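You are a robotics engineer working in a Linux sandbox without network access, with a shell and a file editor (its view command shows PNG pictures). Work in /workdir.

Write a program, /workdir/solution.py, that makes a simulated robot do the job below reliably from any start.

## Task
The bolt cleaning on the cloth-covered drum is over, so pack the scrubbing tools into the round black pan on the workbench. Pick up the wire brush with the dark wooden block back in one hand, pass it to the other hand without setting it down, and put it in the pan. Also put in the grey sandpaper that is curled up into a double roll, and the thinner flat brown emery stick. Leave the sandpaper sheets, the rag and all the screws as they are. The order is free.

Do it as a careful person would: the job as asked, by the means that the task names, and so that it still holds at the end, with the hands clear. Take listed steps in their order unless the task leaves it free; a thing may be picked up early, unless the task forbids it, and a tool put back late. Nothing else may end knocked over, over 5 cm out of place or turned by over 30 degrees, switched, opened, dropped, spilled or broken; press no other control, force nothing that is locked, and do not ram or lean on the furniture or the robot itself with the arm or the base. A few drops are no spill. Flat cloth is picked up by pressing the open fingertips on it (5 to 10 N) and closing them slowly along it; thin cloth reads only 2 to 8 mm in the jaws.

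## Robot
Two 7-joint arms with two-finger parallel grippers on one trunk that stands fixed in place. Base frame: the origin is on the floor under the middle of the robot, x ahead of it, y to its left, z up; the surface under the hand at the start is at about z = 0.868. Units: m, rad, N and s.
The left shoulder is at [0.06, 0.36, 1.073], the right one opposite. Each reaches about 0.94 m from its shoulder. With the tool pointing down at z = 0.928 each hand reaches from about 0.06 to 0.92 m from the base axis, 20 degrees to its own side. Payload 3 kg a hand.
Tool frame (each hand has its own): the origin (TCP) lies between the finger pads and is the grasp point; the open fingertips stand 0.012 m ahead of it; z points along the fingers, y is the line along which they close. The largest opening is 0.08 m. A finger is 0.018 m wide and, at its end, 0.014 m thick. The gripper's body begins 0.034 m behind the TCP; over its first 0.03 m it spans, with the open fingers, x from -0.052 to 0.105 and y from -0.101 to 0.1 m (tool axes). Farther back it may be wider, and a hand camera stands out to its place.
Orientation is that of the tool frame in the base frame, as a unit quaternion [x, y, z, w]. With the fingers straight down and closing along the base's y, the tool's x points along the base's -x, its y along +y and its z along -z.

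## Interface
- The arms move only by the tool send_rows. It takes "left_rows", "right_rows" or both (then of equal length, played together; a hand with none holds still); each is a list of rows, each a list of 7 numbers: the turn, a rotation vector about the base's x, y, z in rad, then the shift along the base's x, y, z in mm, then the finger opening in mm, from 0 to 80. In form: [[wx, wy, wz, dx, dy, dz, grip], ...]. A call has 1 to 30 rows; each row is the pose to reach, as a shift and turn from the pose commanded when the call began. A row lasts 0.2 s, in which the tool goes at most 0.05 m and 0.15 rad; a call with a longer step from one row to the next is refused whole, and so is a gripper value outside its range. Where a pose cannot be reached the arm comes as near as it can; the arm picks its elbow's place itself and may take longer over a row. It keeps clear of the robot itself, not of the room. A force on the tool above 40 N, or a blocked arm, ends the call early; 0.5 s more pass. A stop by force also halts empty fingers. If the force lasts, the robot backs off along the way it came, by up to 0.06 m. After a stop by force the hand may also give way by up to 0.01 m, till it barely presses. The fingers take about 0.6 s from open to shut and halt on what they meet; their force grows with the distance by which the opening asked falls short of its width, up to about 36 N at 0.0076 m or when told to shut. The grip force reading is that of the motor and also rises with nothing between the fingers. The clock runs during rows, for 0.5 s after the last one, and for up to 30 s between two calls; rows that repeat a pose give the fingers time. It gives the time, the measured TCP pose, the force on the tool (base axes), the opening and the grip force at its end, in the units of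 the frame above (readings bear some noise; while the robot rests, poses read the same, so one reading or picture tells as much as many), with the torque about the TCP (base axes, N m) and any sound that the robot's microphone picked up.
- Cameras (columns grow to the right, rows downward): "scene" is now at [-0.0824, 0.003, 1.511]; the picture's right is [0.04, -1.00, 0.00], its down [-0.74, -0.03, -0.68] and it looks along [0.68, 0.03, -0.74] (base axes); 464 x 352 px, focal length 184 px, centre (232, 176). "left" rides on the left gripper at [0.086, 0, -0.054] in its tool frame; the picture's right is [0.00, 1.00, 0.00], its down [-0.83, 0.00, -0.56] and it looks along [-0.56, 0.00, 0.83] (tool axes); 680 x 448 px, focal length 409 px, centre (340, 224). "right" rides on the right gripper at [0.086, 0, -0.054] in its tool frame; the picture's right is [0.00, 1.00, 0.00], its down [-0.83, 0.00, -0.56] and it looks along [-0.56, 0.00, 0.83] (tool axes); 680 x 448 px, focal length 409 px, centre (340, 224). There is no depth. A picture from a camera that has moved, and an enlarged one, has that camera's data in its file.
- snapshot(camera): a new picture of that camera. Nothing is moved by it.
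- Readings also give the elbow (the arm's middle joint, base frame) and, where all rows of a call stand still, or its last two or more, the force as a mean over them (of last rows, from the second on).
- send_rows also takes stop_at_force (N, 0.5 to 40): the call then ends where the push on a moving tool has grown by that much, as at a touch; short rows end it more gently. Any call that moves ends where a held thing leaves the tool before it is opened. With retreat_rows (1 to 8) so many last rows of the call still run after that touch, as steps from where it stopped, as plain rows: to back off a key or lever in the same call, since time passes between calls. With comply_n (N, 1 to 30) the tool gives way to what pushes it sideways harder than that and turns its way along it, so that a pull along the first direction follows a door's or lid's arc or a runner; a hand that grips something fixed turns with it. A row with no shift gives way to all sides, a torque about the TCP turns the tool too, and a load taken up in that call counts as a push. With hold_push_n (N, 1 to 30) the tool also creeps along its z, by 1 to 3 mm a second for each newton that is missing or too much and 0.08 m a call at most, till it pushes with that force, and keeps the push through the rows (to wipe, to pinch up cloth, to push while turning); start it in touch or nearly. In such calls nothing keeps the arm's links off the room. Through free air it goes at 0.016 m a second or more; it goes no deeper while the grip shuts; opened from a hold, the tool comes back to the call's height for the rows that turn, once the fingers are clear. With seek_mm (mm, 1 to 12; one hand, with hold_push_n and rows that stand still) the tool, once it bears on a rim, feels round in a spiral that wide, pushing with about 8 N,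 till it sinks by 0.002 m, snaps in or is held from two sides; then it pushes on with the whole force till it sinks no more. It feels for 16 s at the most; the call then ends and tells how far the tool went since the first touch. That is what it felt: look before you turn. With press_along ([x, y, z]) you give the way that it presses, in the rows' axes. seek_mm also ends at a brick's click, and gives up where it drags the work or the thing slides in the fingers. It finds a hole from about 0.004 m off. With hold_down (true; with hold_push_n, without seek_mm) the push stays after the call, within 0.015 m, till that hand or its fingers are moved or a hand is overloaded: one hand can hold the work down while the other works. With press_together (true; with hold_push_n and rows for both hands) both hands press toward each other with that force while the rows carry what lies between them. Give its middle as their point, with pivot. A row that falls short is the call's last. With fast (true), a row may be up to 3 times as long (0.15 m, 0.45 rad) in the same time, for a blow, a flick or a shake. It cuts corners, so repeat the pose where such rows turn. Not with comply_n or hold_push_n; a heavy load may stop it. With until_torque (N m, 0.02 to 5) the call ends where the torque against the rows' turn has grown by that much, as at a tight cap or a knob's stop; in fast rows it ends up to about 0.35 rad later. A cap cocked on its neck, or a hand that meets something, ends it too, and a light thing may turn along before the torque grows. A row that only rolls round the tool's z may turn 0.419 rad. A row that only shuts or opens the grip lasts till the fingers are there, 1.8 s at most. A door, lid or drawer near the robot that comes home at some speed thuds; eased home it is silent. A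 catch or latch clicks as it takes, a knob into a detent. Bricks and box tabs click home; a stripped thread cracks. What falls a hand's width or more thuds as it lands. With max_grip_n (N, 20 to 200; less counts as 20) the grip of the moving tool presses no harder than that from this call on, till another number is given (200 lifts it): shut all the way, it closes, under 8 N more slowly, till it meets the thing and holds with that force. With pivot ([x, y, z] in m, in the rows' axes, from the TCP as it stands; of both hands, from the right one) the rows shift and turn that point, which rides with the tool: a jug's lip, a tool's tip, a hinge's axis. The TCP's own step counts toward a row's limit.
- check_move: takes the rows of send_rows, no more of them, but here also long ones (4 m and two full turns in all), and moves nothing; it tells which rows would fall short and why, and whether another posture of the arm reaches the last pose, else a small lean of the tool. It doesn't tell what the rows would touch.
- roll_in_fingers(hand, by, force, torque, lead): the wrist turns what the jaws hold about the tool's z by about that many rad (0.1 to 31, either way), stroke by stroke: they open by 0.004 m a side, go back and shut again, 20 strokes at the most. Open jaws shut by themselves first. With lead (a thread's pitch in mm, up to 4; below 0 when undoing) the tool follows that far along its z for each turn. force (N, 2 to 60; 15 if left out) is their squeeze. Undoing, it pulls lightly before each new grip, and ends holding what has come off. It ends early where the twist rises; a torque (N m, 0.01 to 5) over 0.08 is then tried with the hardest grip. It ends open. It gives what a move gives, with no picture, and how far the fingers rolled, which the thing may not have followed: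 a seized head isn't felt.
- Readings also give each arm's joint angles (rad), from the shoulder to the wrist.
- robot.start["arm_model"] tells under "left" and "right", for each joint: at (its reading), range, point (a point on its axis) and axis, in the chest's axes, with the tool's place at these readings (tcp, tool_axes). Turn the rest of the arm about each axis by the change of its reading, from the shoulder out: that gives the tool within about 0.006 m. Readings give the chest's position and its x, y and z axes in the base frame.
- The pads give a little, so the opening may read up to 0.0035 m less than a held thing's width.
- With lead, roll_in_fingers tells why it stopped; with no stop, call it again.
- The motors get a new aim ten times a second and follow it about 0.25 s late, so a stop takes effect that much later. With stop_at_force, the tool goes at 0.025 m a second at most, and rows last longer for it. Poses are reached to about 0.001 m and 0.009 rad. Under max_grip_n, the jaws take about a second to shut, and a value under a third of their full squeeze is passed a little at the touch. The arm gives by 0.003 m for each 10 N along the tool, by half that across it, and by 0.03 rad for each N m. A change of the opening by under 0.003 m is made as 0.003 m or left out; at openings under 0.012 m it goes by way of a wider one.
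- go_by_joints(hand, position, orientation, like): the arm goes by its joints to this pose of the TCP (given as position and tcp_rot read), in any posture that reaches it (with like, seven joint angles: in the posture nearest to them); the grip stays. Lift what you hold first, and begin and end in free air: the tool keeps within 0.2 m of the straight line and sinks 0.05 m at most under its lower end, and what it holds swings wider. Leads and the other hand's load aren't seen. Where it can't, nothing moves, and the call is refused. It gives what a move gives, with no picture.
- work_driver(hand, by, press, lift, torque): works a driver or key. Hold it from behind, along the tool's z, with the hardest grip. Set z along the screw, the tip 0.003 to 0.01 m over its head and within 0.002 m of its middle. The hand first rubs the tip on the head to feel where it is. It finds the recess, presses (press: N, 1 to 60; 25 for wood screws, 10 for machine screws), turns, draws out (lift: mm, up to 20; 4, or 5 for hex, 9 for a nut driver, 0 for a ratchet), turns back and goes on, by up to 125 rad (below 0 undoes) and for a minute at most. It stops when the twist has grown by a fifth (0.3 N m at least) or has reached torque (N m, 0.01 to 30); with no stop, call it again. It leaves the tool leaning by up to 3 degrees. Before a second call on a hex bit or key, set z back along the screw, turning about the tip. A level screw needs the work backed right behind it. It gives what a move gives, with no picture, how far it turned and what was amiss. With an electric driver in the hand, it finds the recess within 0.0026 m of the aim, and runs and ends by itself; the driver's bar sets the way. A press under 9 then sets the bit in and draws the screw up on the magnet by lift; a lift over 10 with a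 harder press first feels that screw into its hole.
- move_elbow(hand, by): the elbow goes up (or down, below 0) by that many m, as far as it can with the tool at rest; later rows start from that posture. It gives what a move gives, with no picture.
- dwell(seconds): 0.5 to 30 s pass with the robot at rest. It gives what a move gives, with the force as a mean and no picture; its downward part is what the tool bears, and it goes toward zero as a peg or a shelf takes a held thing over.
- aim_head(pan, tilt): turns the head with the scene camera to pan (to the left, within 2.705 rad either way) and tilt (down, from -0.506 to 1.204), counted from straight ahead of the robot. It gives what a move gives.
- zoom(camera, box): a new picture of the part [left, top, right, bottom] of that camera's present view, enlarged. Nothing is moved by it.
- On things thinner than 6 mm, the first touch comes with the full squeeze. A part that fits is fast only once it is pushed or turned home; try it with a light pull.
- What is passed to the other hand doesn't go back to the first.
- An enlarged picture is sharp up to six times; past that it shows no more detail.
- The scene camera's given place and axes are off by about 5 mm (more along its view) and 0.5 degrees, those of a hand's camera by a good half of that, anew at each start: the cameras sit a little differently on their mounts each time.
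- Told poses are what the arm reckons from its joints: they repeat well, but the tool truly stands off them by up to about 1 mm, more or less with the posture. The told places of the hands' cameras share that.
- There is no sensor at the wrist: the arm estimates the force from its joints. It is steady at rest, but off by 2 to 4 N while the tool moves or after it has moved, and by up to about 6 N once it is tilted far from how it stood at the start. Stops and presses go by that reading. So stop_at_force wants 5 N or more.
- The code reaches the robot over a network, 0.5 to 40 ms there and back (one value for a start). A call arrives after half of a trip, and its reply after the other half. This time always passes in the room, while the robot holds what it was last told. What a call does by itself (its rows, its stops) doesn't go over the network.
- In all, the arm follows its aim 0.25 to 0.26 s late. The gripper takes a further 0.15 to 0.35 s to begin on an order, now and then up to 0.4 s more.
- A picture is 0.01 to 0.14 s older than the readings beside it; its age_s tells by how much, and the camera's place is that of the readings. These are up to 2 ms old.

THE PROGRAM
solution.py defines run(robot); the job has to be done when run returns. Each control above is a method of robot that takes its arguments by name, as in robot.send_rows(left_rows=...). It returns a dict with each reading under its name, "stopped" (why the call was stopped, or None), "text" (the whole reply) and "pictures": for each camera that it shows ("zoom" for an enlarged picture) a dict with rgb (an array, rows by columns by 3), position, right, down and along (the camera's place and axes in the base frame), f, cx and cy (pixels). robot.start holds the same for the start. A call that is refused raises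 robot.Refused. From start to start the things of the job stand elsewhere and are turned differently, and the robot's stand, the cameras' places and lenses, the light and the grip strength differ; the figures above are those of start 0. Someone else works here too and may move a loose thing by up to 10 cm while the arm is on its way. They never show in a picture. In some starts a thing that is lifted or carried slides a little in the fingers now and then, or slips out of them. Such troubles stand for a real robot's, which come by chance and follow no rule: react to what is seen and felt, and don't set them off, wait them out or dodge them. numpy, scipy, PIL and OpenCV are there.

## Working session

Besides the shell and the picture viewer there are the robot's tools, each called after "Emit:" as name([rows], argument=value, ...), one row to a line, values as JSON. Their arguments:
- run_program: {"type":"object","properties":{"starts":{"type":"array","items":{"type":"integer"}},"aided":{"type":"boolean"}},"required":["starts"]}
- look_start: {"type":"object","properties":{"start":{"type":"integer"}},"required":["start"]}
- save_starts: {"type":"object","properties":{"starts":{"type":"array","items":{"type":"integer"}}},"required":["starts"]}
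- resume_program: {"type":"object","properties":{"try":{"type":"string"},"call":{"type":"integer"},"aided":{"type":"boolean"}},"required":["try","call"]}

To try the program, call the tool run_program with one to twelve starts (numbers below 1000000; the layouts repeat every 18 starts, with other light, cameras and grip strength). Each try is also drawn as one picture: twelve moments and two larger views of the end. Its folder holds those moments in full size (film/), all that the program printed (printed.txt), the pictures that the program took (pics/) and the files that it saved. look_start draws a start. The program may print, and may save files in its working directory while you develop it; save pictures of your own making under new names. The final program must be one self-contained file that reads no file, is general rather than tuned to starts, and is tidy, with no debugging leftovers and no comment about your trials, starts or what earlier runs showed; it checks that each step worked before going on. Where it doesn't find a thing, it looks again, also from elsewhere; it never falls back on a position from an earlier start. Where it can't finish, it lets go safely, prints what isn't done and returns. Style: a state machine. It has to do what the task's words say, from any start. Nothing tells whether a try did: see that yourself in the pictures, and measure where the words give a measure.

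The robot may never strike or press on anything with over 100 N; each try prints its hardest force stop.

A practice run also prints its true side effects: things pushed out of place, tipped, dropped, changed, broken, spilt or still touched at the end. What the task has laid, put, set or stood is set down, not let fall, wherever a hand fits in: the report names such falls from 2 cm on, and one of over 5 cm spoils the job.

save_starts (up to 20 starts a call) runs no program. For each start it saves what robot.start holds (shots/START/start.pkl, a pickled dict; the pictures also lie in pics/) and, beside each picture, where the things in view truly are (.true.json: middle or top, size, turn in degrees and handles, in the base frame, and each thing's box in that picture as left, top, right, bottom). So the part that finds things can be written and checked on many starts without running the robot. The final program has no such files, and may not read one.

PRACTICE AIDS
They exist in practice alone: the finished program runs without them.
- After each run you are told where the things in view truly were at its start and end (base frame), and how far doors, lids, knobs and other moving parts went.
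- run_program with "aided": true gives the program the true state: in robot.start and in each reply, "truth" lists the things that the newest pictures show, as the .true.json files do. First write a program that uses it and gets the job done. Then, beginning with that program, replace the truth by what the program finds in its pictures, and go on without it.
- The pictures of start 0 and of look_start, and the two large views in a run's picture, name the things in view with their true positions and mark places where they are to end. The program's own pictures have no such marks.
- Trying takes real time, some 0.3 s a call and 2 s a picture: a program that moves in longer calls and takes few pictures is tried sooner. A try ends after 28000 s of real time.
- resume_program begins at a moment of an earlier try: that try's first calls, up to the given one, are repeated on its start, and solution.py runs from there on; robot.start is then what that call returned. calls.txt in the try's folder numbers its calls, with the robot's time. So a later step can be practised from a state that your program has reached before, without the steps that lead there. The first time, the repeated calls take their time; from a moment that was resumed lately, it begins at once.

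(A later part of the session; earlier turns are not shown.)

Emit:
run_program(starts=[0,1,2,4,5,6,7,8,9,10,11,13], aided=true)

```text
start 0: the program ran to its end; ended at 131 s after 80 calls; force stops 0; side effects: fairing screw on the floor; shirt was pushed out of place; emery stick was dropped, not set down; rolled emery stick was let fall 9 cm into its place; picture: runs/005_start0/film.png
truly, at the start (base frame, m): wire brush middle [0.696, -0.099, 0.893], turned 2.0 degrees; black drain pan middle [0.775, 0.176, 0.901], turned -111.0 degrees; curled sandpaper roll middle [0.538, 0.002, 0.877], turned 177.0 degrees; rolled emery stick middle [0.685, 0.011, 0.874], turned 176.0 degrees; grey polishing rag middle [0.581, -0.15, 0.881], its own corners [[0.593, -0.208, 0.871], [0.637, -0.134, 0.875], [0.532, -0.129, 0.873], [0.549, -0.187, 0.878]], 99% lying open; worn grey sandpaper middle [0.632, -0.203, 0.869], its own corners [[0.705, -0.208, 0.869], [0.682, -0.146, 0.869], [0.567, -0.202, 0.869], [0.576, -0.256, 0.869]], 100% lying open; square screw tub middle [0.576, -0.332, 0.898], turned 92.0 degrees; printed cover cloth middle [0.535, -0.18, 0.87], its own corners [[0.752, -0.395, 0.868], [0.771, 0.009, 0.869], [0.3, 0.014, 0.825], [0.335, -0.407, 0.834]], 95% lying open; cast alloy bracket middle [0.579, -0.105, 0.878], turned 145.0 degrees; orange fine sandpaper middle [0.521, -0.163, 0.872], its own corners [[0.564, -0.196, 0.869], [0.554, -0.113, 0.869], [0.491, -0.112, 0.888], [0.513, -0.245, 0.872]], 100% lying open; long bolt middle [0.675, -0.326, 0.874], turned 22.0 degrees; grey sandpaper strip middle [0.718, -0.277, 0.869], its own corners [[0.778, -0.283, 0.874], [0.755, -0.235, 0.869], [0.658, -0.273, 0.869], [0.68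, -0.316, 0.869]], 100% lying open; yellow paper scrap middle [0.584, -0.073, 0.869], its own corners [[0.587, -0.088, 0.869], [0.6, -0.074, 0.869], [0.578, -0.059, 0.869], [0.57, -0.071, 0.869]], 100% lying open; tan sandpaper strip middle [0.728, -0.3, 0.869], its own corners [[0.766, -0.301, 0.872], [0.761, -0.271, 0.869], [0.686, -0.3, 0.869], [0.697, -0.33, 0.869]], 100% lying open; grease tin lid middle [0.667, 0.459, 0.889], turned 87.0 degrees; grease tin middle [0.667, 0.459, 0.878], turned 87.0 degrees
truly, at the end (base frame, m): wire brush middle [0.81, 0.238, 0.905], turned -17.0 degrees; black drain pan middle [0.809, 0.229, 0.901], turned -115.0 degrees; rolled emery stick middle [0.806, 0.258, 0.877], turned 118.0 degrees; grease tin lid middle [0.667, 0.459, 0.889], turned 87.0 degrees; grease tin middle [0.667, 0.459, 0.878], turned 87.0 degrees; polish tin lid middle [0.689, 0.583, 0.889], turned 87.0 degrees; polish tin middle [0.689, 0.583, 0.878], turned 87.0 degrees; nylon chain guide middle [0.77, 0.441, 0.877], turned 167.0 degrees
not done: []

start 1: the program ran to its end; ended at 124 s after 78 calls; force stops 0; side effects: none; picture: runs/005_start1/film.png
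truly, at the start (base frame, m): wire brush middle [0.731, -0.246, 0.893], turned 6.0 degrees; black drain pan middle [0.84, 0.109, 0.901], turned 85.0 degrees; curled sandpaper roll middle [0.512, -0.16, 0.878], turned -56.0 degrees; rolled emery stick middle [0.713, -0.137, 0.874], turned 180.0 degrees; grease tin lid middle [0.665, 0.309, 0.889], turned 90.0 degrees; brake pad pin middle [0.394, -0.349, 0.872], turned 158.0 degrees; fairing screw middle [0.432, -0.202, 0.876], turned 90.0 degrees; red trim screw middle [0.429, -0.377, 0.873], turned 111.0 degrees; fairing screw middle [0.406, -0.379, 0.875], turned 89.0 degrees; flange bolt middle [0.426, -0.393, 0.876], turned 63.0 degrees; pan head screw middle [0.425, -0.404, 0.878], turned -129.0 degrees; grease tin middle [0.665, 0.309, 0.878], turned 90.0 degrees; pan head screw middle [0.444, -0.414, 0.88], turned 32.0 degrees; fairing screw middle [0.412, -0.165, 0.875], turned 94.0 degrees; long bolt middle [0.449, -0.4, 0.873], turned 41.0 degrees; flange bolt middle [0.423, -0.402, 0.874], turned 125.0 degrees
truly, at the end (base frame, m): wire brush middle [0.835, 0.097, 0.899], turned 163.0 degrees; black drain pan middle [0.839, 0.111, 0.901], turned 85.0 degrees; curled sandpaper roll middle [0.851, 0.155, 0.881], turned 163.0 degrees; rolled emery stick middle [0.826, 0.059, 0.877], turned 159.0 degrees; pan head screw middle [0.453, -0.468, 0.878], turned 103.0 degrees; pan head screw middle [0.415, -0.476, 0.875], turned -33.0 degrees; long bolt middle [0.445, -0.484, 0.873], turned 89.0 degrees; pan head screw middle [0.441, -0.495, 0.872], turned -68.0 degrees; flange bolt middle [0.427, -0.452, 0.876], turned 128.0 degrees; long bolt middle [0.404, -0.479, 0.873], turned 32.0 degrees; flange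 bolt middle [0.432, -0.455, 0.874], turned 160.0 degrees; flange bolt middle [0.446, -0.471, 0.873], turned -134.0 degrees; pan head screw middle [0.41, -0.466, 0.872], turned -30.0 degrees; pan head screw middle [0.475, -0.455, 0.88], turned 88.0 degrees; flange bolt middle [0.405, -0.459, 0.873], turned -7.0 degrees; pan head screw middle [0.422, -0.433, 0.876], turned 19.0 degrees
not done: []

start 2: the program ran to its end; ended at 122 s after 76 calls; force stops 0; side effects: none; picture: runs/005_start2/film.png
truly, at the start (base frame, m): wire brush middle [0.663, -0.147, 0.893], turned 7.0 degrees; black drain pan middle [0.614, 0.216, 0.901], turned 94.0 degrees; curled sandpaper roll middle [0.436, -0.048, 0.878], turned 166.0 degrees; rolled emery stick middle [0.642, -0.038, 0.874], turned -179.0 degrees; grey polishing rag middle [0.552, -0.207, 0.881], its own corners [[0.569, -0.265, 0.871], [0.607, -0.187, 0.875], [0.501, -0.191, 0.873], [0.523, -0.247, 0.878]], 99% lying open; flange bolt middle [0.506, -0.163, 0.874], turned 167.0 degrees; cast alloy bracket middle [0.546, -0.163, 0.878], turned 149.0 degrees; orange fine sandpaper middle [0.494, -0.226, 0.872], its own corners [[0.54, -0.255, 0.869], [0.522, -0.173, 0.869], [0.459, -0.178, 0.888], [0.493, -0.308, 0.872]], 100% lying open; threaded rod middle [0.535, -0.223, 0.871], turned 24.0 degrees; printed cover cloth middle [0.509, -0.242, 0.87], its own corners [[0.744, -0.437, 0.868], [0.728, -0.033, 0.869], [0.258, -0.068, 0.826], [0.329, -0.485, 0.834]], 95% lying open; yellow paper scrap middle [0.548, -0.131, 0.869], its own corners [[0.553, -0.146, 0.869], [0.564, -0.131, 0.869], [0.541, -0.118, 0.869], [0.534, -0.13, 0.869]], 100% lying open; hex bolt middle [0.469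, -0.289, 0.872], turned 41.0 degrees; long bolt middle [0.46, -0.295, 0.872], turned -147.0 degrees; pan head screw middle [0.48, -0.311, 0.872], turned 46.0 degrees; worn grey sandpaper middle [0.608, -0.256, 0.869], its own corners [[0.68, -0.255, 0.869], [0.653, -0.195, 0.869], [0.543, -0.26, 0.869], [0.556, -0.314, 0.869]], 100% lying open; pan head screw middle [0.459, -0.324, 0.875], turned 100.0 degrees
truly, at the end (base frame, m): wire brush middle [0.611, 0.203, 0.901], turned 156.0 degrees; black drain pan middle [0.615, 0.212, 0.901], turned 95.0 degrees; curled sandpaper roll middle [0.625, 0.257, 0.88], turned 164.0 degrees; rolled emery stick middle [0.604, 0.156, 0.877], turned -14.0 degrees; flange bolt middle [0.447, -0.399, 0.873], turned 41.0 degrees; fairing screw middle [0.425, -0.395, 0.876], turned 92.0 degrees; pan head screw middle [0.378, -0.401, 0.872], turned -67.0 degrees; pan head screw middle [0.405, -0.389, 0.872], turned -153.0 degrees; long bolt middle [0.381, -0.391, 0.873], turned 90.0 degrees; pan head screw middle [0.389, -0.374, 0.878], turned 106.0 degrees; pan head screw middle [0.425, -0.378, 0.872], turned 114.0 degrees; flange bolt middle [0.382, -0.378, 0.873], turned -133.0 degrees; pan head screw middle [0.411, -0.361, 0.88], turned 88.0 degrees; flange bolt middle [0.421, -0.371, 0.874], turned -62.0 degrees; pan head screw middle [0.396, -0.373, 0.872], turned -98.0 degrees; pan head screw middle [0.438, -0.368, 0.875], turned 30.0 degrees
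not done: []

start 4: the program ran to its end; ended at 118 s after 77 calls; force stops 0; side effects: none; picture: runs/005_start4/film.png
truly, at the start (base frame, m): wire brush middle [0.674, -0.21, 0.893], turned 5.0 degrees; black drain pan middle [0.761, 0.082, 0.901], turned 40.0 degrees; curled sandpaper roll middle [0.38, -0.227, 0.877], turned 148.0 degrees; rolled emery stick middle [0.658, -0.1, 0.874], turned 179.0 degrees; pan head screw middle [0.384, -0.372, 0.88], turned 31.0 degrees; hex bolt middle [0.452, -0.357, 0.873], turned -175.0 degrees; hex bolt middle [0.475, -0.344, 0.872], turned 38.0 degrees; long bolt middle [0.466, -0.35, 0.872], turned -150.0 degrees; flange bolt middle [0.433, -0.374, 0.873], turned -96.0 degrees; long bolt middle [0.389, -0.358, 0.873], turned 40.0 degrees; pan head screw middle [0.463, -0.379, 0.875], turned 98.0 degrees; flange bolt middle [0.44, -0.404, 0.877], turned 36.0 degrees; flange bolt middle [0.406, -0.38, 0.873], turned 132.0 degrees; long bolt middle [0.441, -0.384, 0.872], turned -100.0 degrees; orange fine sandpaper middle [0.502, -0.282, 0.872], its own corners [[0.547, -0.313, 0.869], [0.532, -0.23, 0.869], [0.47, -0.233, 0.888], [0.498, -0.364, 0.872]], 100% lying open; flange bolt middle [0.388, -0.378, 0.873], turned 77.0 degrees
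truly, at the end (base frame, m): wire brush middle [0.768, 0.098, 0.9], turned -16.0 degrees; black drain pan middle [0.764, 0.085, 0.901], turned 38.0 degrees; curled sandpaper roll middle [0.745, 0.043, 0.88], turned 157.0 degrees; rolled emery stick middle [0.782, 0.133, 0.877], turned 158.0 degrees; fairing screw middle [0.427, -0.448, 0.876], turned 89.0 degrees; flange bolt middle [0.449, -0.453, 0.873], turned 39.0 degrees; pan head screw middle [0.392, -0.427, 0.878], turned 102.0 degrees; pan head screw middle [0.407, -0.441, 0.872], turned -155.0 degrees; pan head screw middle [0.38, -0.453, 0.872], turned -69.0 degrees; pan head screw middle [0.414, -0.414, 0.88], turned 87.0 degrees; pan head screw middle [0.427, -0.432, 0.872], turned 112.0 degrees; long bolt middle [0.383, -0.443, 0.873], turned 88.0 degrees; flange bolt middle [0.424, -0.425, 0.874], turned -64.0 degrees; pan head screw middle [0.419, -0.415, 0.876], turned -33.0 degrees; flange bolt middle [0.384, -0.43, 0.873], turned -135.0 degrees; pan head screw middle [0.441, -0.422, 0.875], turned 27.0 degrees
not done: []

start 5: the program ran to its end; ended at 125 s after 76 calls; force stops 0; side effects: none; picture: runs/005_start5/film.png
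truly, at the start (base frame, m): wire brush middle [0.727, -0.128, 0.893], turned 12.0 degrees; black drain pan middle [0.677, 0.207, 0.901], turned 180.0 degrees; curled sandpaper roll middle [0.574, -0.029, 0.878], turned 87.0 degrees; rolled emery stick middle [0.698, -0.021, 0.874], turned -175.0 degrees; flange bolt middle [0.572, -0.157, 0.874], turned 172.0 degrees; orange fine sandpaper middle [0.565, -0.22, 0.872], its own corners [[0.614, -0.246, 0.869], [0.589, -0.165, 0.869], [0.527, -0.175, 0.888], [0.571, -0.303, 0.872]], 100% lying open; cast alloy bracket middle [0.613, -0.154, 0.878], turned 154.0 degrees; grey polishing rag middle [0.622, -0.197, 0.881], its own corners [[0.644, -0.253, 0.871], [0.675, -0.172, 0.875], [0.57, -0.185, 0.873], [0.597, -0.239, 0.878]], 99% lying open; printed cover cloth middle [0.582, -0.235, 0.87], its own corners [[0.832, -0.411, 0.868], [0.783, -0.009, 0.869], [0.318, -0.083, 0.825], [0.423, -0.492, 0.834]], 95% lying open; threaded rod middle [0.606, -0.215, 0.871], turned 29.0 degrees; hex bolt middle [0.546, -0.285, 0.872], turned 45.0 degrees; long bolt middle [0.538, -0.292, 0.872], turned -143.0 degrees; hex bolt middle [0.525, -0.301, 0.873], turned -168.0 degrees; yellow paper scrap middle [0.612, -0.121, 0.869], its own corners [[0.618, -0.135, 0.869], [0.628, -0.12, 0.869], [0.604, -0.109, 0.869], [0.598, -0.122, 0.869]], 100% lying open; long bolt middle [0.463, -0.31, 0.873], turned 47.0 degrees; pan head screw middle [0.459, -0.324, 0.88], turned 38.0 degrees
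truly, at the end (base frame, m): wire brush middle [0.678, 0.19, 0.901], turned 177.0 degrees; black drain pan middle [0.678, 0.203, 0.901], turned -179.0 degrees; curled sandpaper roll middle [0.685, 0.248, 0.88], turned 169.0 degrees; rolled emery stick middle [0.667, 0.15, 0.877], turned 167.0 degrees; pan head screw middle [0.464, -0.405, 0.872], turned -62.0 degrees; long bolt middle [0.426, -0.393, 0.873], turned 38.0 degrees; pan head screw middle [0.436, -0.389, 0.875], turned -27.0 degrees; long bolt middle [0.467, -0.394, 0.873], turned 95.0 degrees; pan head screw middle [0.473, -0.377, 0.878], turned 111.0 degrees; pan head screw middle [0.431, -0.38, 0.872], turned -25.0 degrees; flange bolt middle [0.466, -0.381, 0.873], turned -128.0 degrees; flange bolt middle [0.425, -0.374, 0.873], turned -2.0 degrees; pan head screw middle [0.49, -0.39, 0.872], turned -148.0 degrees; flange bolt middle [0.446, -0.364, 0.876], turned 134.0 degrees; flange bolt middle [0.451, -0.367, 0.874], turned 166.0 degrees; fairing screw middle [0.511, -0.394, 0.876], turned 96.0 degrees
not done: []

start 6: the program ran to its end; ended at 119 s after 76 calls; force stops 0; side effects: none; picture: runs/005_start6/film.png
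truly, at the start (base frame, m): wire brush middle [0.708, -0.206, 0.893], turned 11.0 degrees; black drain pan middle [0.825, 0.113, 0.901], turned -69.0 degrees; curled sandpaper roll middle [0.544, -0.119, 0.877], turned 117.0 degrees; rolled emery stick middle [0.681, -0.098, 0.874], turned -176.0 degrees; grease tin lid middle [0.6, 0.343, 0.889], turned 95.0 degrees; grease tin middle [0.6, 0.343, 0.878], turned 95.0 degrees; nylon chain guide middle [0.704, 0.339, 0.877], turned 175.0 degrees; polish tin lid middle [0.604, 0.468, 0.889], turned 95.0 degrees; polish tin middle [0.604, 0.468, 0.878], turned 95.0 degrees; grey polishing rag middle [0.601, -0.272, 0.881], its own corners [[0.621, -0.328, 0.871], [0.655, -0.249, 0.875], [0.549, -0.259, 0.873], [0.575, -0.314, 0.878]], 99% lying open; threaded rod middle [0.584, -0.289, 0.871], turned 27.0 degrees; cast alloy bracket middle [0.593, -0.229, 0.878], turned 153.0 degrees; orange fine sandpaper middle [0.544, -0.294, 0.872], its own corners [[0.591, -0.321, 0.869], [0.569, -0.239, 0.869], [0.507, -0.248, 0.888], [0.548, -0.376, 0.872]], 100% lying open; printed cover cloth middle [0.56, -0.309, 0.87], its own corners [[0.806, -0.491, 0.868], [0.766, -0.088, 0.869], [0.3, -0.15, 0.825], [0.394, -0.562, 0.834]], 95% lying open; worn grey sandpaper middle [0.66, -0.318, 0.869], its own corners [[0.732, -0.313, 0.869], [0.701, -0.254, 0.869], [0.594, -0.326, 0.869], [0.611, -0.378, 0.869]], 100% lying open; square screw tub middle [0.622, -0.453, 0.898], turned 100.0 degrees
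truly, at the end (base frame, m): wire brush middle [0.821, 0.097, 0.9], turned 164.0 degrees; black drain pan middle [0.825, 0.111, 0.901], turned -70.0 degrees; curled sandpaper roll middle [0.839, 0.153, 0.881], turned -16.0 degrees; rolled emery stick middle [0.813, 0.054, 0.877], turned 167.0 degrees; pan head screw middle [0.448, -0.448, 0.878], turned 108.0 degrees; pan head screw middle [0.41, -0.459, 0.875], turned -29.0 degrees; pan head screw middle [0.438, -0.476, 0.872], turned -64.0 degrees; long bolt middle [0.441, -0.465, 0.873], turned 93.0 degrees; long bolt middle [0.4, -0.463, 0.873], turned 36.0 degrees; flange bolt middle [0.441, -0.452, 0.873], turned -130.0 degrees; flange bolt middle [0.421, -0.435, 0.876], turned 132.0 degrees; flange bolt middle [0.426, -0.437, 0.874], turned 164.0 degrees; pan head screw middle [0.405, -0.45, 0.872], turned -26.0 degrees; pan head screw middle [0.469, -0.433, 0.88], turned 92.0 degrees; pan head screw middle [0.464, -0.462, 0.872], turned -150.0 degrees; flange bolt middle [0.399, -0.444, 0.873], turned -3.0 degrees
not done: []

start 7: the program ran to its end; ended at 127 s after 76 calls; force stops 0; side effects: none; picture: runs/005_start7/film.png
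truly, at the start (base frame, m): wire brush middle [0.699, -0.117, 0.893], turned 2.0 degrees; black drain pan middle [0.781, 0.191, 0.901], turned -166.0 degrees; curled sandpaper roll middle [0.54, -0.026, 0.877], turned -162.0 degrees; rolled emery stick middle [0.689, -0.006, 0.874], turned 175.0 degrees; square screw tub middle [0.577, -0.348, 0.898], turned 91.0 degrees; long bolt middle [0.676, -0.343, 0.874], turned 22.0 degrees; worn grey sandpaper middle [0.634, -0.22, 0.869], its own corners [[0.707, -0.226, 0.869], [0.685, -0.163, 0.869], [0.569, -0.218, 0.869], [0.577, -0.272, 0.869]], 100% lying open; grey sandpaper strip middle [0.719, -0.295, 0.869], its own corners [[0.779, -0.301, 0.874], [0.757, -0.253, 0.869], [0.659, -0.291, 0.869], [0.681, -0.334, 0.869]], 100% lying open; tan sandpaper strip middle [0.729, -0.318, 0.869], its own corners [[0.767, -0.319, 0.872], [0.762, -0.289, 0.869], [0.687, -0.317, 0.869], [0.698, -0.348, 0.869]], 100% lying open; grey polishing rag middle [0.583, -0.166, 0.881], its own corners [[0.595, -0.225, 0.871], [0.64, -0.151, 0.875], [0.535, -0.145, 0.873], [0.551, -0.203, 0.878]], 99% lying open; printed cover cloth middle [0.537, -0.196, 0.87], its own corners [[0.752, -0.414, 0.868], [0.775, -0.01, 0.869], [0.305, 0.0, 0.825], [0.335, -0.421, 0.834]], 95% lying open; orange fine sandpaper middle [0.524, -0.179, 0.872], its own corners [[0.567, -0.213, 0.869], [0.557, -0.129, 0.869], [0.494, -0.128, 0.888], [0.515, -0.261, 0.872]], 100% lying open; cast alloy bracket middle [0.582, -0.122, 0.878], turned 144.0 degrees; yellow paper scrap middle [0.587, -0.09, 0.869], its own corners [[0.591, -0.105, 0.869], [0.603, -0.091, 0.869], [0.581, -0.076, 0.869], [0.573, -0.088, 0.869]], 100% lying open; grease tin lid middle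 [0.676, 0.441, 0.889], turned 86.0 degrees; grease tin middle [0.676, 0.441, 0.878], turned 86.0 degrees
truly, at the end (base frame, m): wire brush middle [0.775, 0.177, 0.901], turned 152.0 degrees; black drain pan middle [0.779, 0.185, 0.901], turned -166.0 degrees; curled sandpaper roll middle [0.798, 0.213, 0.877], turned -28.0 degrees; rolled emery stick middle [0.755, 0.134, 0.877], turned -27.0 degrees; flange bolt middle [0.46, -0.346, 0.873], turned 35.0 degrees; pan head screw middle [0.391, -0.343, 0.872], turned -72.0 degrees; fairing screw middle [0.439, -0.34, 0.876], turned 86.0 degrees; pan head screw middle [0.419, -0.332, 0.872], turned -158.0 degrees; long bolt middle [0.395, -0.332, 0.873], turned 85.0 degrees; pan head screw middle [0.405, -0.316, 0.878], turned 100.0 degrees; pan head screw middle [0.44, -0.324, 0.872], turned 108.0 degrees; flange bolt middle [0.397, -0.319, 0.873], turned -139.0 degrees; flange bolt middle [0.437, -0.317, 0.874], turned -68.0 degrees; pan head screw middle [0.412, -0.316, 0.872], turned -104.0 degrees; pan head screw middle [0.366, -0.322, 0.875], turned -37.0 degrees; pan head screw middle [0.428, -0.305, 0.88], turned 83.0 degrees
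not done: []

start 8: the program ran to its end; ended at 106 s after 75 calls; force stops 0; side effects: wire brush is still touched; picture: runs/005_start8/film.png
truly, at the start (base frame, m): wire brush middle [0.677, -0.347, 0.893], turned 2.0 degrees; black drain pan middle [0.766, -0.031, 0.901], turned -167.0 degrees; curled sandpaper roll middle [0.519, -0.227, 0.877], turned -143.0 degrees; rolled emery stick middle [0.665, -0.236, 0.874], turned 176.0 degrees; orange fine sandpaper middle [0.502, -0.411, 0.872], its own corners [[0.545, -0.444, 0.869], [0.534, -0.36, 0.869], [0.471, -0.36, 0.888], [0.494, -0.493, 0.872]], 100% lying open; grey polishing rag middle [0.561, -0.397, 0.881], its own corners [[0.574, -0.456, 0.871], [0.618, -0.382, 0.875], [0.512, -0.377, 0.873], [0.53, -0.435, 0.878]], 99% lying open; hex bolt middle [0.472, -0.472, 0.872], turned 36.0 degrees; printed cover cloth middle [0.516, -0.428, 0.87], its own corners [[0.733, -0.643, 0.868], [0.751, -0.239, 0.869], [0.281, -0.234, 0.825], [0.316, -0.655, 0.834]], 95% lying open; flange bolt middle [0.519, -0.349, 0.874], turned 162.0 degrees; long bolt middle [0.463, -0.477, 0.872], turned -152.0 degrees; threaded rod middle [0.543, -0.412, 0.871], turned 19.0 degrees; hex bolt middle [0.448, -0.483, 0.873], turned -178.0 degrees; cast alloy bracket middle [0.559, -0.353, 0.878], turned 145.0 degrees; pan head screw middle [0.481, -0.494, 0.872], turned 41.0 degrees; pan head screw middle [0.459, -0.505, 0.875], turned 96.0 degrees; flange bolt middle [0.428, -0.5, 0.873], turned -98.0 degrees
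truly, at the end (base frame, m): wire brush middle [0.642, -0.079, 1.038], turned 159.0 degrees; black drain pan middle [0.766, -0.029, 0.901], turned -166.0 degrees; curled sandpaper roll middle [0.785, -0.07, 0.881], turned 24.0 degrees; flange bolt middle [0.434, -0.53, 0.877], turned 33.0 degrees; pan head screw middle [0.379, -0.496, 0.88], turned 29.0 degrees; pan head screw middle [0.408, -0.538, 0.88], turned 84.0 degrees; pan head screw middle [0.413, -0.54, 0.876], turned -35.0 degrees; long bolt middle [0.395, -0.522, 0.876], turned 106.0 degrees; flange bolt middle [0.428, -0.5, 0.873], turned -98.0 degrees; pan head screw middle [0.445, -0.523, 0.875], turned -175.0 degrees; flange bolt middle [0.419, -0.522, 0.873], turned -100.0 degrees; flange bolt middle [0.401, -0.504, 0.873], turned 130.0 degrees; long bolt middle [0.436, -0.51, 0.872], turned -102.0 degrees; pan head screw middle [0.4, -0.515, 0.872], turned -44.0 degrees; pan head screw middle [0.459, -0.505, 0.875], turned 96.0 degrees; pan head screw middle [0.416, -0.534, 0.874], turned -86.0 degrees
pass: the left hand fell short by 0.006 m and 0.47 rad
carry: the left hand fell short by 0.178 m and 2.85 rad
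carry: the left hand fell short by 0.173 m and 2.81 rad
carry: the left hand fell short by 0.169 m and 2.76 rad
carry: the left hand fell short by 0.164 m and 2.71 rad
carry: the left hand fell short by 0.161 m and 2.67 rad
carry: the left hand fell short by 0.156 m and 2.62 rad
carry: the left hand fell short by 0.151 m and 2.58 rad
carry: the left hand fell short by 0.147 m and 2.53 rad
carry: the left hand fell short by 0.143 m and 2.48 rad
carry: the left hand fell short by 0.138 m and 2.44 rad
carry: the left hand fell short by 0.133 m and 2.39 rad
carry: the left hand fell short by 0.129 m and 2.35 rad
carry: the left hand fell short by 0.124 m and 2.31 rad

start 9: the program ran to its end; ended at 122 s after 78 calls; force stops 0; side effects: none; picture: runs/005_start9/film.png
truly, at the start (base frame, m): wire brush middle [0.728, -0.251, 0.893], turned 2.0 degrees; black drain pan middle [0.824, 0.031, 0.901], turned 157.0 degrees; curled sandpaper roll middle [0.537, -0.127, 0.877], turned -54.0 degrees; rolled emery stick middle [0.718, -0.14, 0.874], turned 175.0 degrees; grease tin lid middle [0.705, 0.308, 0.889], turned 86.0 degrees; grease tin middle [0.705, 0.308, 0.878], turned 86.0 degrees; nylon chain guide middle [0.807, 0.289, 0.877], turned 166.0 degrees; grey polishing rag middle [0.612, -0.3, 0.881], its own corners [[0.623, -0.359, 0.871], [0.669, -0.285, 0.875], [0.563, -0.279, 0.873], [0.58, -0.337, 0.878]], 99% lying open; threaded rod middle [0.593, -0.314, 0.871], turned 18.0 degrees; square screw tub middle [0.605, -0.482, 0.898], turned 91.0 degrees; printed cover cloth middle [0.566, -0.33, 0.87], its own corners [[0.781, -0.547, 0.868], [0.804, -0.143, 0.869], [0.333, -0.133, 0.825], [0.364, -0.555, 0.834]], 95% lying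 open; orange fine sandpaper middle [0.552, -0.313, 0.872], its own corners [[0.595, -0.346, 0.869], [0.585, -0.263, 0.869], [0.522, -0.261, 0.888], [0.543, -0.395, 0.872]], 100% lying open; worn grey sandpaper middle [0.663, -0.354, 0.869], its own corners [[0.735, -0.36, 0.869], [0.714, -0.297, 0.869], [0.597, -0.352, 0.869], [0.606, -0.406, 0.869]], 100% lying open; cast alloy bracket middle [0.61, -0.256, 0.878], turned 144.0 degrees; flange bolt middle [0.57, -0.251, 0.874], turned 161.0 degrees; polish tin lid middle [0.728, 0.431, 0.889], turned 86.0 degrees
truly, at the end (base frame, m): wire brush middle [0.824, 0.019, 0.899], turned 155.0 degrees; black drain pan middle [0.83, 0.032, 0.901], turned 157.0 degrees; curled sandpaper roll middle [0.847, 0.074, 0.88], turned 156.0 degrees; rolled emery stick middle [0.809, -0.017, 0.877], turned 152.0 degrees; pan head screw middle [0.433, -0.451, 0.878], turned 99.0 degrees; pan head screw middle [0.42, -0.476, 0.872], turned -72.0 degrees; long bolt middle [0.424, -0.466, 0.873], turned 85.0 degrees; pan head screw middle [0.457, -0.439, 0.88], turned 84.0 degrees; flange bolt middle [0.426, -0.453, 0.873], turned -139.0 degrees; pan head screw middle [0.395, -0.455, 0.875], turned -37.0 degrees; pan head screw middle [0.448, -0.466, 0.872], turned -158.0 degrees; fairing screw middle [0.467, -0.474, 0.876], turned 86.0 degrees; pan head screw middle [0.441, -0.45, 0.872], turned -105.0 degrees; flange bolt middle [0.414, -0.437, 0.874], turned 155.0 degrees; flange bolt middle [0.409, -0.433, 0.876], turned 123.0 degrees; pan head screw middle [0.462, -0.441, 0.876], turned -36.0 degrees
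not done: []

start 10: the program ran to its end; ended at 123 s after 76 calls; force stops 0; side effects: none; picture: runs/005_start10/film.png
truly, at the start (base frame, m): wire brush middle [0.695, -0.203, 0.893], turned 5.0 degrees; black drain pan middle [0.711, 0.139, 0.901], turned 10.0 degrees; curled sandpaper roll middle [0.367, -0.224, 0.877], turned 20.0 degrees; rolled emery stick middle [0.679, -0.093, 0.874], turned 178.0 degrees; pan head screw middle [0.404, -0.364, 0.88], turned 31.0 degrees; red trim screw middle [0.39, -0.327, 0.873], turned 109.0 degrees; hex bolt middle [0.496, -0.336, 0.872], turned 38.0 degrees; orange fine sandpaper middle [0.523, -0.275, 0.872], its own corners [[0.568, -0.306, 0.869], [0.553, -0.223, 0.869], [0.49, -0.225, 0.888], [0.519, -0.357, 0.872]], 100% lying open; long bolt middle [0.41, -0.351, 0.873], turned 39.0 degrees; hex bolt middle [0.473, -0.349, 0.873], turned -175.0 degrees; flange bolt middle [0.387, -0.343, 0.876], turned 61.0 degrees; pan head screw middle [0.386, -0.354, 0.878], turned -131.0 degrees; long bolt middle [0.486, -0.343, 0.872], turned -150.0 degrees; pan head screw middle [0.404, -0.353, 0.872], turned 50.0 degrees; flange bolt middle [0.453, -0.366, 0.873], turned -96.0 degrees; pan head screw middle [0.484, -0.371, 0.875], turned 98.0 degrees
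truly, at the end (base frame, m): wire brush middle [0.705, 0.126, 0.899], turned 151.0 degrees; black drain pan middle [0.71, 0.134, 0.901], turned 10.0 degrees; curled sandpaper roll middle [0.727, 0.178, 0.88], turned -21.0 degrees; rolled emery stick middle [0.692, 0.078, 0.877], turned -19.0 degrees; pan head screw middle [0.4, -0.445, 0.872], turned -69.0 degrees; pan head screw middle [0.412, -0.419, 0.878], turned 102.0 degrees; fairing screw middle [0.447, -0.44, 0.876], turned 89.0 degrees; pan head screw middle [0.427, -0.434, 0.872], turned -155.0 degrees; long bolt middle [0.403, -0.435, 0.873], turned 88.0 degrees; flange bolt middle [0.469, -0.445, 0.873], turned 38.0 degrees; pan head screw middle [0.434, -0.406, 0.88], turned 87.0 degrees; flange bolt middle [0.405, -0.422, 0.873], turned -135.0 degrees; pan head screw middle [0.448, -0.424, 0.872], turned 112.0 degrees; pan head screw middle [0.419, -0.418, 0.872], turned -102.0 degrees; pan head screw middle [0.374, -0.426, 0.875], turned -34.0 degrees; flange bolt middle [0.444, -0.417, 0.874], turned -64.0 degrees
not done: []

start 11: the program ran to its end; ended at 126 s after 76 calls; force stops 0; side effects: none; picture: runs/005_start11/film.png
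truly, at the start (base frame, m): wire brush middle [0.764, -0.179, 0.893], turned 11.0 degrees; black drain pan middle [0.788, 0.143, 0.901], turned -51.0 degrees; curled sandpaper roll middle [0.592, -0.077, 0.878], turned 65.0 degrees; rolled emery stick middle [0.737, -0.072, 0.874], turned -176.0 degrees; orange fine sandpaper middle [0.6, -0.268, 0.872], its own corners [[0.648, -0.295, 0.869], [0.625, -0.213, 0.869], [0.563, -0.222, 0.888], [0.604, -0.35, 0.872]], 100% lying open; flange bolt middle [0.608, -0.204, 0.874], turned 170.0 degrees; grey polishing rag middle [0.657, -0.246, 0.881], its own corners [[0.678, -0.302, 0.871], [0.711, -0.223, 0.875], [0.606, -0.233, 0.873], [0.631, -0.288, 0.878]], 99% lying open; cast alloy bracket middle [0.649, -0.203, 0.878], turned 153.0 degrees; printed cover cloth middle [0.616, -0.283, 0.87], its own corners [[0.862, -0.464, 0.868], [0.822, -0.062, 0.869], [0.356, -0.125, 0.825], [0.451, -0.536, 0.834]], 95% lying open; threaded rod middle [0.641, -0.263, 0.871], turned 27.0 degrees; hex bolt middle [0.579, -0.332, 0.872], turned 44.0 degrees; long bolt middle [0.571, -0.339, 0.872], turned -144.0 degrees; hex bolt middle [0.558, -0.347, 0.873], turned -169.0 degrees; pan head screw middle [0.591, -0.354, 0.872], turned 49.0 degrees; pan head screw middle [0.571, -0.368, 0.875], turned 104.0 degrees; yellow paper scrap middle [0.649, -0.17, 0.869], its own corners [[0.655, -0.184, 0.869], [0.665, -0.169, 0.869], [0.641, -0.157, 0.869], [0.635, -0.17, 0.869]], 100% lying open
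truly, at the end (base frame, m): wire brush middle [0.79, 0.153, 0.901], turned -6.0 degrees; black drain pan middle [0.789, 0.144, 0.901], turned -49.0 degrees; curled sandpaper roll middle [0.779, 0.099, 0.88], turned -14.0 degrees; rolled emery stick middle [0.801, 0.199, 0.877], turned 167.0 degrees; long bolt middle [0.457, -0.437, 0.873], turned 36.0 degrees; pan head screw middle [0.467, -0.433, 0.875], turned -28.0 degrees; pan head screw middle [0.462, -0.424, 0.872], turned -26.0 degrees; flange bolt middle [0.456, -0.418, 0.873], turned -3.0 degrees; pan head screw middle [0.495, -0.45, 0.872], turned -64.0 degrees; long bolt middle [0.497, -0.439, 0.873], turned 94.0 degrees; flange bolt middle [0.477, -0.409, 0.876], turned 132.0 degrees; pan head screw middle [0.504, -0.422, 0.878], turned 108.0 degrees; flange bolt middle [0.439, -0.397, 0.874], turned -120.0 degrees; flange bolt middle [0.483, -0.412, 0.874], turned 164.0 degrees; flange bolt middle [0.497, -0.426, 0.873], turned -130.0 degrees; pan head screw middle [0.463, -0.4, 0.872], turned 96.0 degrees
not done: []

start 13: the program ran to its end; ended at 122 s after 76 calls; force stops 0; side effects: none; picture: runs/005_start13/film.png
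truly, at the start (base frame, m): wire brush middle [0.667, -0.212, 0.893], turned 4.0 degrees; black drain pan middle [0.749, 0.121, 0.901], turned 107.0 degrees; curled sandpaper roll middle [0.525, -0.112, 0.877], turned -34.0 degrees; rolled emery stick middle [0.653, -0.101, 0.874], turned 177.0 degrees; grease tin lid middle [0.624, 0.346, 0.889], turned 88.0 degrees; grease tin middle [0.624, 0.346, 0.878], turned 88.0 degrees; grey polishing rag middle [0.553, -0.265, 0.881], its own corners [[0.566, -0.323, 0.871], [0.609, -0.248, 0.875], [0.503, -0.246, 0.873], [0.522, -0.303, 0.878]], 99% lying open; square screw tub middle [0.552, -0.447, 0.898], turned 93.0 degrees; worn grey sandpaper middle [0.606, -0.317, 0.869], its own corners [[0.678, -0.32, 0.869], [0.654, -0.258, 0.869], [0.54, -0.317, 0.869], [0.55, -0.371, 0.869]], 100% lying open; printed cover cloth middle [0.508, -0.297, 0.87], its own corners [[0.73, -0.506, 0.868], [0.739, -0.102, 0.869], [0.268, -0.108, 0.825], [0.313, -0.528, 0.834]], 95% lying open; orange fine sandpaper middle [0.493, -0.28, 0.872], its own corners [[0.537, -0.312, 0.869], [0.525, -0.228, 0.869], [0.462, -0.229, 0.888], [0.487, -0.362, 0.872]], 100% lying open; cast alloy bracket middle [0.55, -0.221, 0.878], turned 146.0 degrees; long bolt middle [0.651, -0.438, 0.874], turned 24.0 degrees; grey sandpaper strip middle [0.693, -0.389, 0.869], its own corners [[0.753, -0.393, 0.874], [0.729, -0.346, 0.869], [0.633, -0.387, 0.869], [0.656, -0.429, 0.869]], 100% lying open; yellow paper scrap middle [0.554, -0.188, 0.869], its own corners [[0.558, -0.203, 0.869], [0.57, -0.189, 0.869], [0.547, -0.175, 0.869], [0.54, -0.187, 0.869]], 100% lying open; tan sandpaper strip middle [0.703, -0.412, 0.869], its own corners [[0.741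, -0.411, 0.872], [0.736, -0.381, 0.869], [0.662, -0.412, 0.869], [0.674, -0.443, 0.869]], 100% lying open
truly, at the end (base frame, m): wire brush middle [0.744, 0.108, 0.901], turned 151.0 degrees; black drain pan middle [0.748, 0.116, 0.901], turned 107.0 degrees; curled sandpaper roll middle [0.766, 0.158, 0.88], turned -21.0 degrees; rolled emery stick middle [0.732, 0.062, 0.877], turned -18.0 degrees; flange bolt middle [0.436, -0.449, 0.873], turned 37.0 degrees; fairing screw middle [0.414, -0.444, 0.876], turned 88.0 degrees; pan head screw middle [0.394, -0.437, 0.872], turned -156.0 degrees; pan head screw middle [0.379, -0.421, 0.878], turned 101.0 degrees; pan head screw middle [0.402, -0.409, 0.88], turned 85.0 degrees; pan head screw middle [0.415, -0.427, 0.872], turned 110.0 degrees; pan head screw middle [0.367, -0.448, 0.872], turned -70.0 degrees; flange bolt middle [0.412, -0.42, 0.874], turned -66.0 degrees; pan head screw middle [0.428, -0.418, 0.875], turned 26.0 degrees; pan head screw middle [0.408, -0.411, 0.876], turned -34.0 degrees; long bolt middle [0.371, -0.437, 0.873], turned 87.0 degrees; pan head screw middle [0.387, -0.421, 0.872], turned -103.0 degrees
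not done: []
```

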